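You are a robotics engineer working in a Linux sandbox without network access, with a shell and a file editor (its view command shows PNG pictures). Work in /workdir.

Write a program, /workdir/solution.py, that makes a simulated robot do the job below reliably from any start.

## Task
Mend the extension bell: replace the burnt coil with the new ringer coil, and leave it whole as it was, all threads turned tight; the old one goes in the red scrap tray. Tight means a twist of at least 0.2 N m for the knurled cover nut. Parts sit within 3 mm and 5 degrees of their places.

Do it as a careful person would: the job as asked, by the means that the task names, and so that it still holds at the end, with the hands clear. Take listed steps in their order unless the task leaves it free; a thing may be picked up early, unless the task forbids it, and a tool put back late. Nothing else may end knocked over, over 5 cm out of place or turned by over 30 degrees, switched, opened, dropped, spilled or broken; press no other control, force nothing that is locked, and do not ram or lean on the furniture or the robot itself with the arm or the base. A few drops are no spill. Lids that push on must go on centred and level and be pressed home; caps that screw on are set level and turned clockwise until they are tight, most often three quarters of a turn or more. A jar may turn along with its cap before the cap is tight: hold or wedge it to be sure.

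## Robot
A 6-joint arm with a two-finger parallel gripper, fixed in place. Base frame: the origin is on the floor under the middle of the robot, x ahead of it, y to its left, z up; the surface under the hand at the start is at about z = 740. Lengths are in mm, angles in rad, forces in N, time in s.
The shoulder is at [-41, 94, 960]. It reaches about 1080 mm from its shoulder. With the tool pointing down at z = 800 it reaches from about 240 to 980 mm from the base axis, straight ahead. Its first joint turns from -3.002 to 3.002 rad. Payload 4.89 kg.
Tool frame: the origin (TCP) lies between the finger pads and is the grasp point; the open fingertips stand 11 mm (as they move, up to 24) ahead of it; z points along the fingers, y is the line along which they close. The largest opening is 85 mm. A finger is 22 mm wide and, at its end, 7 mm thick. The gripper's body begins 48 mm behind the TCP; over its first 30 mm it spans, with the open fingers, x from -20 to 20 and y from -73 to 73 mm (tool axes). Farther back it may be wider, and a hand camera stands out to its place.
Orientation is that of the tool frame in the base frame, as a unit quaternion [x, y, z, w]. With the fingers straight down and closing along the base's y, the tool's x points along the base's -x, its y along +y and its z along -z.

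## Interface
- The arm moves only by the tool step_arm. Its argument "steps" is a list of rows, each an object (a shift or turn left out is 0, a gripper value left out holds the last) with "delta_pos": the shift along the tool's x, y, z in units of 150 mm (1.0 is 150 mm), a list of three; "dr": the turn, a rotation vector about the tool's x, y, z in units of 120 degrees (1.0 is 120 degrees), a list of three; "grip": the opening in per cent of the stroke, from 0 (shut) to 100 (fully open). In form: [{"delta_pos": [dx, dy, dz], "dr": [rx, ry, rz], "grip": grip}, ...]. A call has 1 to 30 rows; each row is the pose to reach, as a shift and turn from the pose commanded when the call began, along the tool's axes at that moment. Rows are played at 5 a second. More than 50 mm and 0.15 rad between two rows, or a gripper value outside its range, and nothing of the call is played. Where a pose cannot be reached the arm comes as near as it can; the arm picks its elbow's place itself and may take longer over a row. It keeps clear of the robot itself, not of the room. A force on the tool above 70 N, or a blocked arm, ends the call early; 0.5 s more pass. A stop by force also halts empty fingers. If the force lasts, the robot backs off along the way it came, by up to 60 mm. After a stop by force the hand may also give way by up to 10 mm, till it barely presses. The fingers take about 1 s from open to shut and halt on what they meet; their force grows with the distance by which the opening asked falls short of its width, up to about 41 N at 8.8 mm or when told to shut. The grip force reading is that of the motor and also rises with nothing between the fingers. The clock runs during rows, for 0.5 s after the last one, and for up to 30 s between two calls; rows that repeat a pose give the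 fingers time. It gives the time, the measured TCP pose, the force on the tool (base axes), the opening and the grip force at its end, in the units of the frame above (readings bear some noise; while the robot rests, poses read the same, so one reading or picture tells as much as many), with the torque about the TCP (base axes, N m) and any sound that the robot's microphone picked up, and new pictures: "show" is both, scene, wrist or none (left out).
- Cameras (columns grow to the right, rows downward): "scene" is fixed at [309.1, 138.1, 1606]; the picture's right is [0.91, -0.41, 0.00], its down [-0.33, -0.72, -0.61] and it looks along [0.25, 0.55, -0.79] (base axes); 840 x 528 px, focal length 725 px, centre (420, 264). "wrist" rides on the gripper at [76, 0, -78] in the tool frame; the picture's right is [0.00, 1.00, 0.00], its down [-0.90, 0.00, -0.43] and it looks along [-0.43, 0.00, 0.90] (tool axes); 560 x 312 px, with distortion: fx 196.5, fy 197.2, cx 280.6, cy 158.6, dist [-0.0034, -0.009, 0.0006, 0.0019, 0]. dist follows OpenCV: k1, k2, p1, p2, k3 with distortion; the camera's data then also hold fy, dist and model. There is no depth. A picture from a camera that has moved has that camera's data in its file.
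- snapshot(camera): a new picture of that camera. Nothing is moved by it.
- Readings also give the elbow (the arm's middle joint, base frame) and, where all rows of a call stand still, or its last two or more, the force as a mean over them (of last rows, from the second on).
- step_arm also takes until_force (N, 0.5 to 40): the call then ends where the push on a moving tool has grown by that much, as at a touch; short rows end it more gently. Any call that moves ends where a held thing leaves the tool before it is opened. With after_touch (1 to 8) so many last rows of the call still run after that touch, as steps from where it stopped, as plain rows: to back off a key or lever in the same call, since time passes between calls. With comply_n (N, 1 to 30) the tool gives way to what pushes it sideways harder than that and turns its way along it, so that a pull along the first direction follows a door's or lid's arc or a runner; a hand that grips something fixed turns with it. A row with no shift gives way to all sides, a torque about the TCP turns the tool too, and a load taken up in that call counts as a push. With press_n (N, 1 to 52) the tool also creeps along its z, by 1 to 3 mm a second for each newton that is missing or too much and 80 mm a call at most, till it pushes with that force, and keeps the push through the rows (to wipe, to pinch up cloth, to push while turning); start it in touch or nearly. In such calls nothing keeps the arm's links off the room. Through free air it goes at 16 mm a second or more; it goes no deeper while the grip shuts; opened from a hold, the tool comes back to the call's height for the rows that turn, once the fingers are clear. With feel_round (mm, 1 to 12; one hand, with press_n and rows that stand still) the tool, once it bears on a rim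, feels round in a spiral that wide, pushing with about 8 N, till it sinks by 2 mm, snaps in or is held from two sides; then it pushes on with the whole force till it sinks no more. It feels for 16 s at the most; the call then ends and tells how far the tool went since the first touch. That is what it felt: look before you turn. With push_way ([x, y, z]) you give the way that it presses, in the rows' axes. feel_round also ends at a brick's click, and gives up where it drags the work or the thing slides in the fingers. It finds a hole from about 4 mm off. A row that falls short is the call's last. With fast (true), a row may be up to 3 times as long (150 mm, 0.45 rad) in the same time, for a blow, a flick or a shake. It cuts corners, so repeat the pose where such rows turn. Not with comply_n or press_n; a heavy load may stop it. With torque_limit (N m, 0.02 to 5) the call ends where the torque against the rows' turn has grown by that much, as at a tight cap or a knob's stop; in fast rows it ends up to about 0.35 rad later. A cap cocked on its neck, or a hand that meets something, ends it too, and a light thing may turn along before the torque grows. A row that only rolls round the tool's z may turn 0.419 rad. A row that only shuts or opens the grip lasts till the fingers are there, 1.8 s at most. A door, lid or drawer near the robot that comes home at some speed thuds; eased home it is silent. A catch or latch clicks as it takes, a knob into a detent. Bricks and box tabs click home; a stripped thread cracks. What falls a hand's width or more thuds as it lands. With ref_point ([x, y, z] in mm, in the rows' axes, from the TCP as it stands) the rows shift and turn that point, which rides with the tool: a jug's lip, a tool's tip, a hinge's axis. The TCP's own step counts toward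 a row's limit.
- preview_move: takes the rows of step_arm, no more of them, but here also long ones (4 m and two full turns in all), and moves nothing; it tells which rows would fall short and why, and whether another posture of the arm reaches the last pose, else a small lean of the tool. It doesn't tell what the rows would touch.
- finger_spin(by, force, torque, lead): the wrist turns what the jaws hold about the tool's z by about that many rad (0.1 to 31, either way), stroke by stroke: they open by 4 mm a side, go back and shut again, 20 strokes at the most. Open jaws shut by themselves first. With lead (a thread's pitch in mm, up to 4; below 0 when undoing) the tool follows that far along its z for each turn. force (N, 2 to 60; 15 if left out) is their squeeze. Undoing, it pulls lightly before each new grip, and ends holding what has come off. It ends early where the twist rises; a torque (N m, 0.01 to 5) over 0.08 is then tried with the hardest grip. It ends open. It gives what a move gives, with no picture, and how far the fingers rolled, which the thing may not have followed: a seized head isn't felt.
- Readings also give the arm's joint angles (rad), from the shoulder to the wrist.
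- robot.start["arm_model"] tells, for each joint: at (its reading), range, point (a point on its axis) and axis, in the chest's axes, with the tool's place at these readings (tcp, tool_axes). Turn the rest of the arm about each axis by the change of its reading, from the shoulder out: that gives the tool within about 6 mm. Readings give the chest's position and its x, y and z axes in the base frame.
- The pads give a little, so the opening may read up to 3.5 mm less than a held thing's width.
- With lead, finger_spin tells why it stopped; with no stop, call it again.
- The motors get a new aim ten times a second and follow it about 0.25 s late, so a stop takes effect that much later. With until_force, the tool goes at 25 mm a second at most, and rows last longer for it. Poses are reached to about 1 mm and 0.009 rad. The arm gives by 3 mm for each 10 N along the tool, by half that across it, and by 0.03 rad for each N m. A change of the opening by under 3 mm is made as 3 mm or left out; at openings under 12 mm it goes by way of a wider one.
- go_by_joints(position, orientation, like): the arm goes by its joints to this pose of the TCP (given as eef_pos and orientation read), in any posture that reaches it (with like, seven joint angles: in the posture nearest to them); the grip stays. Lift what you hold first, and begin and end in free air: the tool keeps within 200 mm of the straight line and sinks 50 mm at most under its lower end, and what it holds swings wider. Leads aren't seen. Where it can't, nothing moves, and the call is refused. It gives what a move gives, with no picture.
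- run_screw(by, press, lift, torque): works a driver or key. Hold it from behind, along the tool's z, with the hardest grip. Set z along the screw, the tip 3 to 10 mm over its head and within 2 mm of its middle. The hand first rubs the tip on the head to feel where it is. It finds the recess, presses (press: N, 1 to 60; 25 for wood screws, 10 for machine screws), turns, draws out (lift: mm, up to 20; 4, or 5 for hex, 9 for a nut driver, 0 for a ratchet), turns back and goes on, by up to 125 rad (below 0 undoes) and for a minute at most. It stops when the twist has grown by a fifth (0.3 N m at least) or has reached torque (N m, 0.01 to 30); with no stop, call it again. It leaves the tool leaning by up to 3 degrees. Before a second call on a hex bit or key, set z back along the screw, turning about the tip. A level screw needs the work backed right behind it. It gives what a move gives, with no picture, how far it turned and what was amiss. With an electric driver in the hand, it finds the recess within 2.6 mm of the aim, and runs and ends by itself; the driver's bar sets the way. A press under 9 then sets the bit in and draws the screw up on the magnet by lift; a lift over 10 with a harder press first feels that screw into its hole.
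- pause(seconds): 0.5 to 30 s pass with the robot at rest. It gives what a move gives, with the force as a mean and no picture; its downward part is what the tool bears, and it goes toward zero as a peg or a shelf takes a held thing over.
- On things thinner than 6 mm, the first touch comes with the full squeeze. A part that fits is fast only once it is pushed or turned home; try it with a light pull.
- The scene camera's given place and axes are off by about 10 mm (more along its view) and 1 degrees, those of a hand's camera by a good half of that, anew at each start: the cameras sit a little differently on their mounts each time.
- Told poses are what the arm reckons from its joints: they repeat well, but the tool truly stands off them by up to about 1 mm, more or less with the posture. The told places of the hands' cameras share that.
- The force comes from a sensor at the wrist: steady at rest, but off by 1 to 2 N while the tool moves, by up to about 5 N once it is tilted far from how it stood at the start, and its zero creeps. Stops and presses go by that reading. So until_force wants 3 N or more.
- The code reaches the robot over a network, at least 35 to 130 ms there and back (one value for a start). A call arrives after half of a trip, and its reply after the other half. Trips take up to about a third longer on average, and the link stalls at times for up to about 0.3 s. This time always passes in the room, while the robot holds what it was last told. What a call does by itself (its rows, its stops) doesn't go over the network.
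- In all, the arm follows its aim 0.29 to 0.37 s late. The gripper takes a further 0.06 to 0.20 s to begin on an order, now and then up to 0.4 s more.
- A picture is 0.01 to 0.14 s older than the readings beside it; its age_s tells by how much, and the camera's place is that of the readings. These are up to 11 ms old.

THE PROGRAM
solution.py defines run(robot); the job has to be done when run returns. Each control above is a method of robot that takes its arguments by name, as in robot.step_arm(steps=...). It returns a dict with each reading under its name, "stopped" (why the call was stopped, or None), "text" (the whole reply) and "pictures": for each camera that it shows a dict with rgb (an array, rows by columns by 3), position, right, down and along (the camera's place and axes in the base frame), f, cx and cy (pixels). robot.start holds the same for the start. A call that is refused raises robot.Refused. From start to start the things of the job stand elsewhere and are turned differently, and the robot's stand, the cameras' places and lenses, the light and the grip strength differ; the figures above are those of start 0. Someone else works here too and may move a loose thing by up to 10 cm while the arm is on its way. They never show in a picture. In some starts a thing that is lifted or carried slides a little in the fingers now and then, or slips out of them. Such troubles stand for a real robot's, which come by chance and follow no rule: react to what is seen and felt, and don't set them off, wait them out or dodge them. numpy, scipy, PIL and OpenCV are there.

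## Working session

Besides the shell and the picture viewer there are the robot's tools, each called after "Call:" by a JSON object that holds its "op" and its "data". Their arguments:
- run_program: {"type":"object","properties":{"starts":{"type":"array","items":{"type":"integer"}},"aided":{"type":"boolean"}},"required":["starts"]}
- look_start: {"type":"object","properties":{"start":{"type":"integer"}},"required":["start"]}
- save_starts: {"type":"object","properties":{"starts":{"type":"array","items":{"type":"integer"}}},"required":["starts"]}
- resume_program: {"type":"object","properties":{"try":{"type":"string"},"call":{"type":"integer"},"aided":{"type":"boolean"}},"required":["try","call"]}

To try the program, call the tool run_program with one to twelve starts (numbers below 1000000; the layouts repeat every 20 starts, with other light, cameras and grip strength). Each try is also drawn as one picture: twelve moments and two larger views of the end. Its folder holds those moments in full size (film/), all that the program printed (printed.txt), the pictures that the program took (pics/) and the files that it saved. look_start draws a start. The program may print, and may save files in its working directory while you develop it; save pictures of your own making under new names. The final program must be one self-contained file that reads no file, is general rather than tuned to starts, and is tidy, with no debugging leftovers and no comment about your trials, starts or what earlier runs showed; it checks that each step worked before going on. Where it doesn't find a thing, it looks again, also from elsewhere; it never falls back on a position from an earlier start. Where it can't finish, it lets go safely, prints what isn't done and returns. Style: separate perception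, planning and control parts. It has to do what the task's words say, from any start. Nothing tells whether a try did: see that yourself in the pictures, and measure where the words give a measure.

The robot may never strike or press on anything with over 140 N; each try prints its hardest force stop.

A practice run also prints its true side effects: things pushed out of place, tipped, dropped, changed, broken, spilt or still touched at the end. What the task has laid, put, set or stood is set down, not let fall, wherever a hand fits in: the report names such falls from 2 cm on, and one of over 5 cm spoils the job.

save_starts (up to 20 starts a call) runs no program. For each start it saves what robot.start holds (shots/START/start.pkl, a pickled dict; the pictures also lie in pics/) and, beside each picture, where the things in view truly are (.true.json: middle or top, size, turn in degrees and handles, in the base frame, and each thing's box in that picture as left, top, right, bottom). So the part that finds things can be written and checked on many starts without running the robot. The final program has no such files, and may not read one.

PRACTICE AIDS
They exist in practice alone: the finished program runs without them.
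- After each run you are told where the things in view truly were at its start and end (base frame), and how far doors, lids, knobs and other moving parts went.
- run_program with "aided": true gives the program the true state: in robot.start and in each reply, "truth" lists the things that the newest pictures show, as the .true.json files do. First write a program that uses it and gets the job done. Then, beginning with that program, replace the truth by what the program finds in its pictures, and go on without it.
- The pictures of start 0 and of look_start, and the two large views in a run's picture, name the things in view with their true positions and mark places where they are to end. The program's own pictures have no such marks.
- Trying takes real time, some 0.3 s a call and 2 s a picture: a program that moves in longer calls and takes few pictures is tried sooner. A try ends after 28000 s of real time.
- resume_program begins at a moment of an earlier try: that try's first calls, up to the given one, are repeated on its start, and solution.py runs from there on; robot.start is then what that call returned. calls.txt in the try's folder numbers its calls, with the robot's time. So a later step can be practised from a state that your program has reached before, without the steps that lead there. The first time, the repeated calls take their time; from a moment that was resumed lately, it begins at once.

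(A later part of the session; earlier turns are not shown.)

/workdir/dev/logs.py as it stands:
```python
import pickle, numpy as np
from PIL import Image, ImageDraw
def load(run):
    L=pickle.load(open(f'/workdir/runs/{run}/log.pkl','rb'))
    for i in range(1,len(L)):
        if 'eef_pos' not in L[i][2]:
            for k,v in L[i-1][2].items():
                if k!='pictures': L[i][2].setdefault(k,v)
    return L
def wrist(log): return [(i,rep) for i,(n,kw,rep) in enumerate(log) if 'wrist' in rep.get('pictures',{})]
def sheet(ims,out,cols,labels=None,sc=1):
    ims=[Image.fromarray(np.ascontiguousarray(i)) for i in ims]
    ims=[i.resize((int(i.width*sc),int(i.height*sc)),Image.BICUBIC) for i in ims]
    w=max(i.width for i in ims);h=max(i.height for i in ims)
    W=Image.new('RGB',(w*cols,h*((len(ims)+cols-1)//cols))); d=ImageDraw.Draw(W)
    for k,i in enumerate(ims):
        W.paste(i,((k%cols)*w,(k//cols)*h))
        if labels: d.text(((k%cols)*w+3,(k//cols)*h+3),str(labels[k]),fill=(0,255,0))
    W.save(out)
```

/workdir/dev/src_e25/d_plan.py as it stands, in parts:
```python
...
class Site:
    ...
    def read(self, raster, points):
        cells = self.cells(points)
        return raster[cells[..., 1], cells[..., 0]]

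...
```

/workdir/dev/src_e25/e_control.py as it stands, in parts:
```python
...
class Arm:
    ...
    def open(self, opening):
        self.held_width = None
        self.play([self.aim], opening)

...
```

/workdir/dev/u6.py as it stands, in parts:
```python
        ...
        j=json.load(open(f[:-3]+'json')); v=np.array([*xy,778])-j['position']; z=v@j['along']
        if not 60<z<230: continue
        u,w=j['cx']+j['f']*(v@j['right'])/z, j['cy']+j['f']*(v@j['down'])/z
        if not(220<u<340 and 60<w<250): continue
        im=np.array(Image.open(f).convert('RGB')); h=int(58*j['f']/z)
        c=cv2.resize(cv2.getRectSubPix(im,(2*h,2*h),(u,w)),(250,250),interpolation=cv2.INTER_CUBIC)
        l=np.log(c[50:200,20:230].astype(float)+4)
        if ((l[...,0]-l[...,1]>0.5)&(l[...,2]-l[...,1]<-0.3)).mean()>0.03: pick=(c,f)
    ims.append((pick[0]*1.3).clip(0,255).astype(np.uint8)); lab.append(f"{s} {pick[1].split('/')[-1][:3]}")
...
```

View /workdir/pics/final_inside.png

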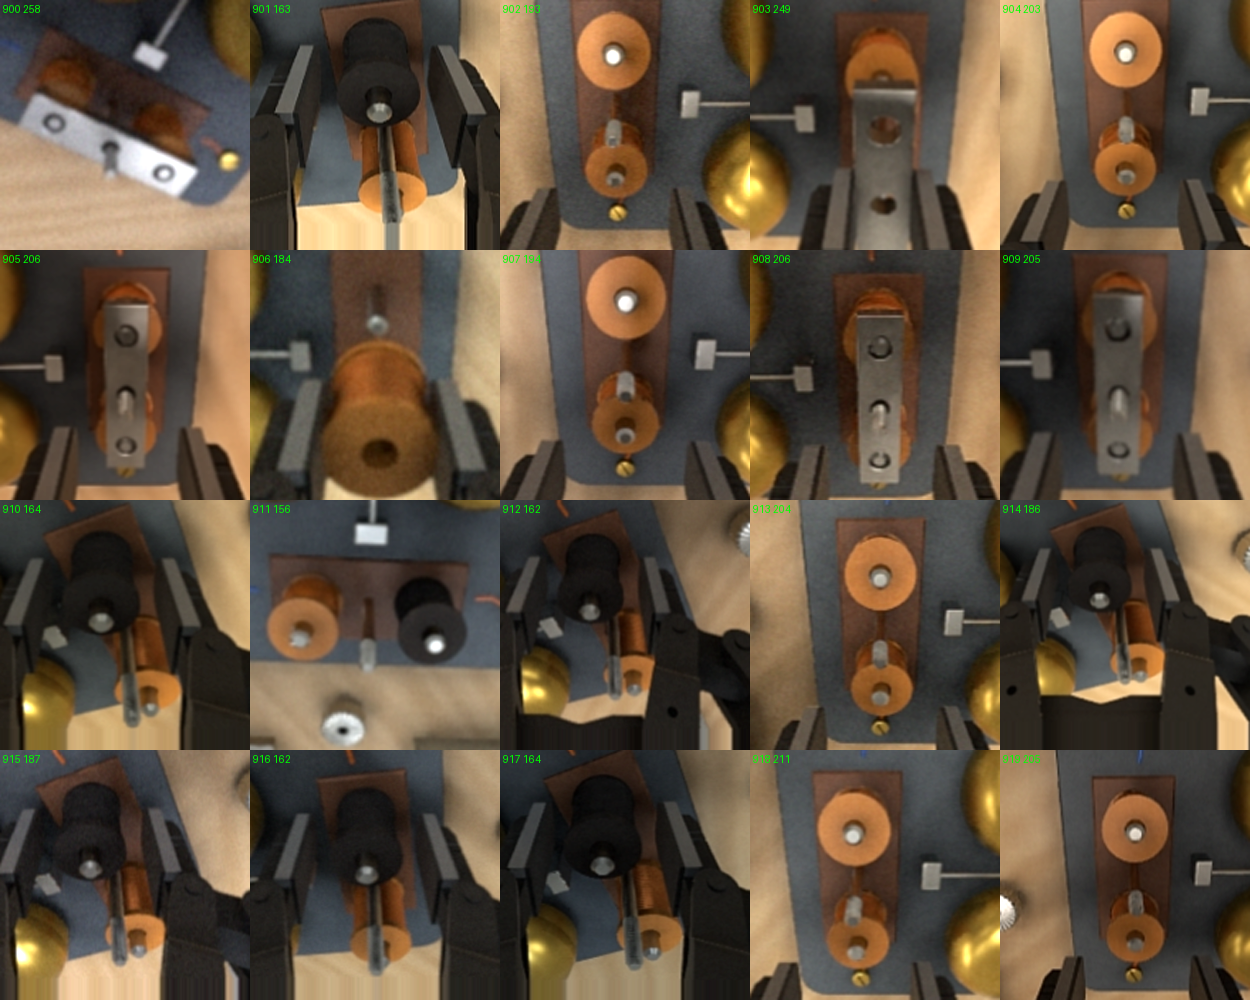

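View /workdir/runs/037_start918/film.png

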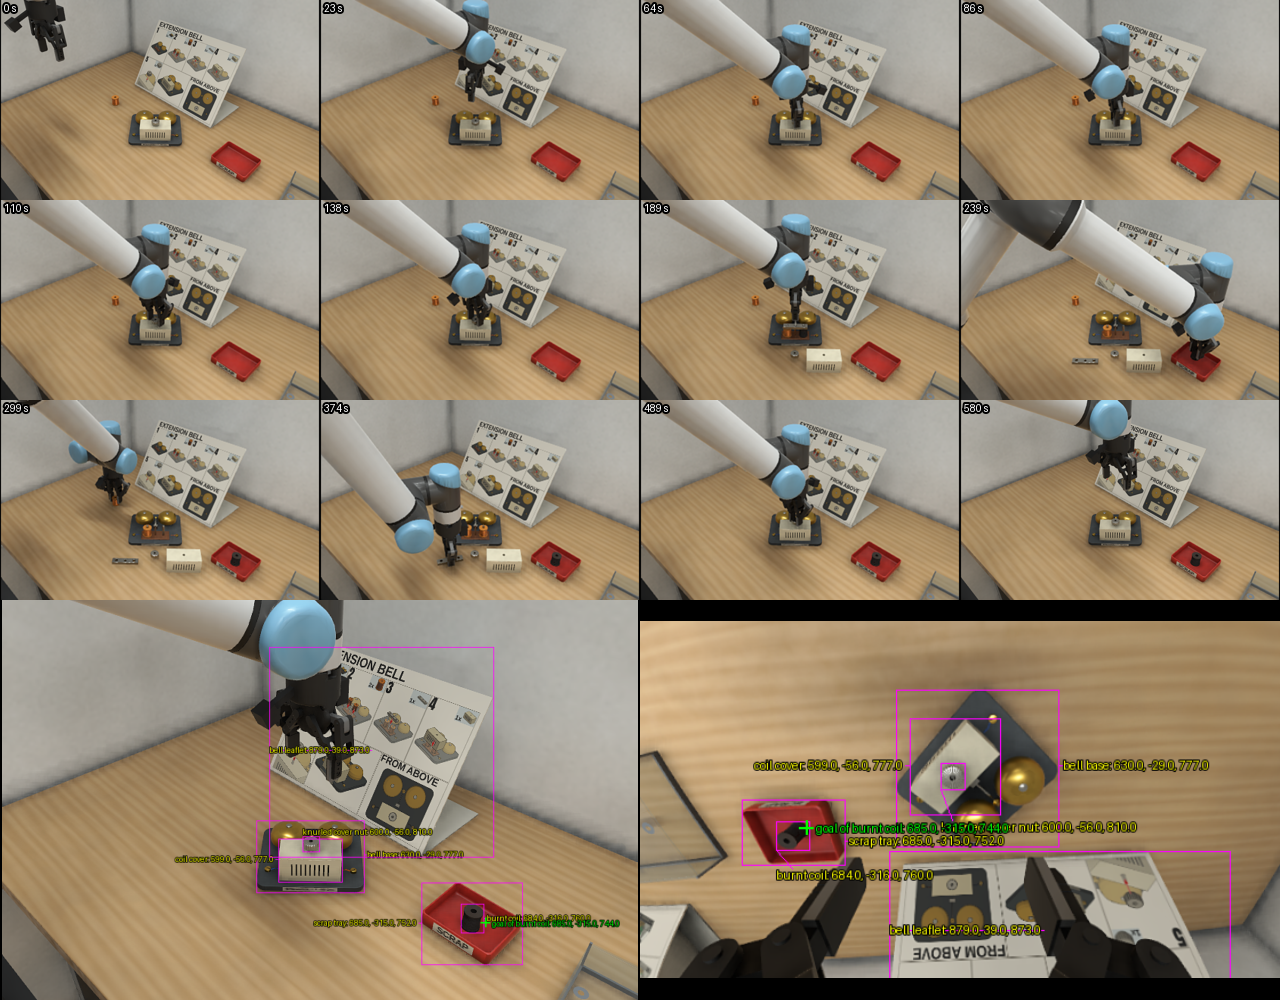

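```bash
cd /workdir/dev; python - <<'EOF'
s=open('u6.py').read()
s=s.replace("        if not 60<z<230: continue\n","""        if not 60<z<230: continue
        R=np.column_stack([j['right'],j['down'],j['along']]); tx=-0.90*R[:,1]-0.43*R[:,2]; tz=-0.43*R[:,1]+0.90*R[:,2]
        tcp=np.array(j['position'])-76*tx+78*tz
        if np.linalg.norm(tcp[:2]-xy)>10 or not 853<tcp[2]<866: continue
""").replace(">0.5)&(l[...,2]-l[...,1]<-0.3)).mean()>0.03",">0.33)).mean()>0.04")
open('u7.py','w').write(s)
EOF
python u7.py
```

```text
(no output)
```

View /workdir/pics/final_inside.png

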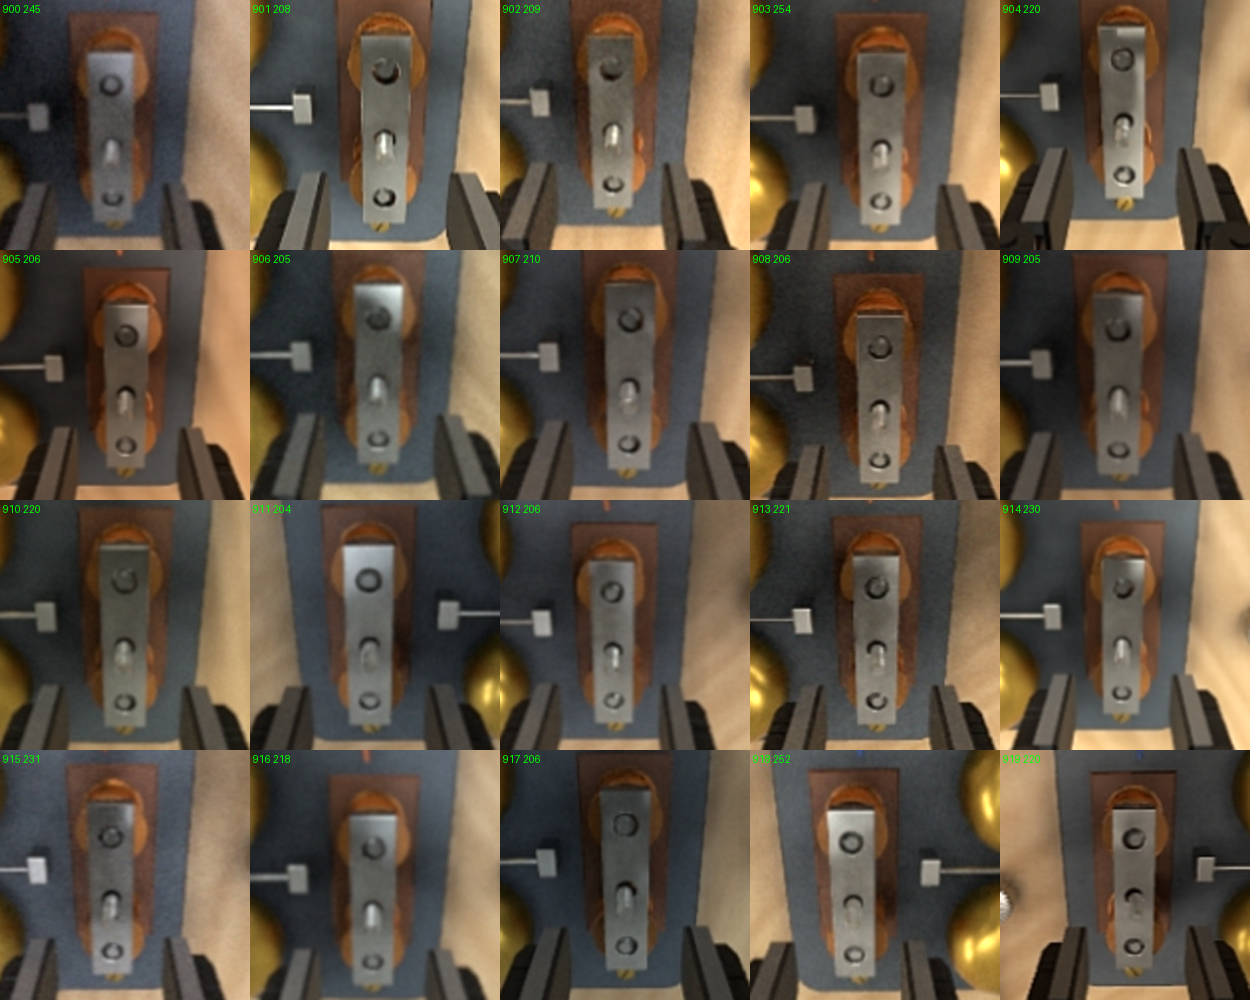

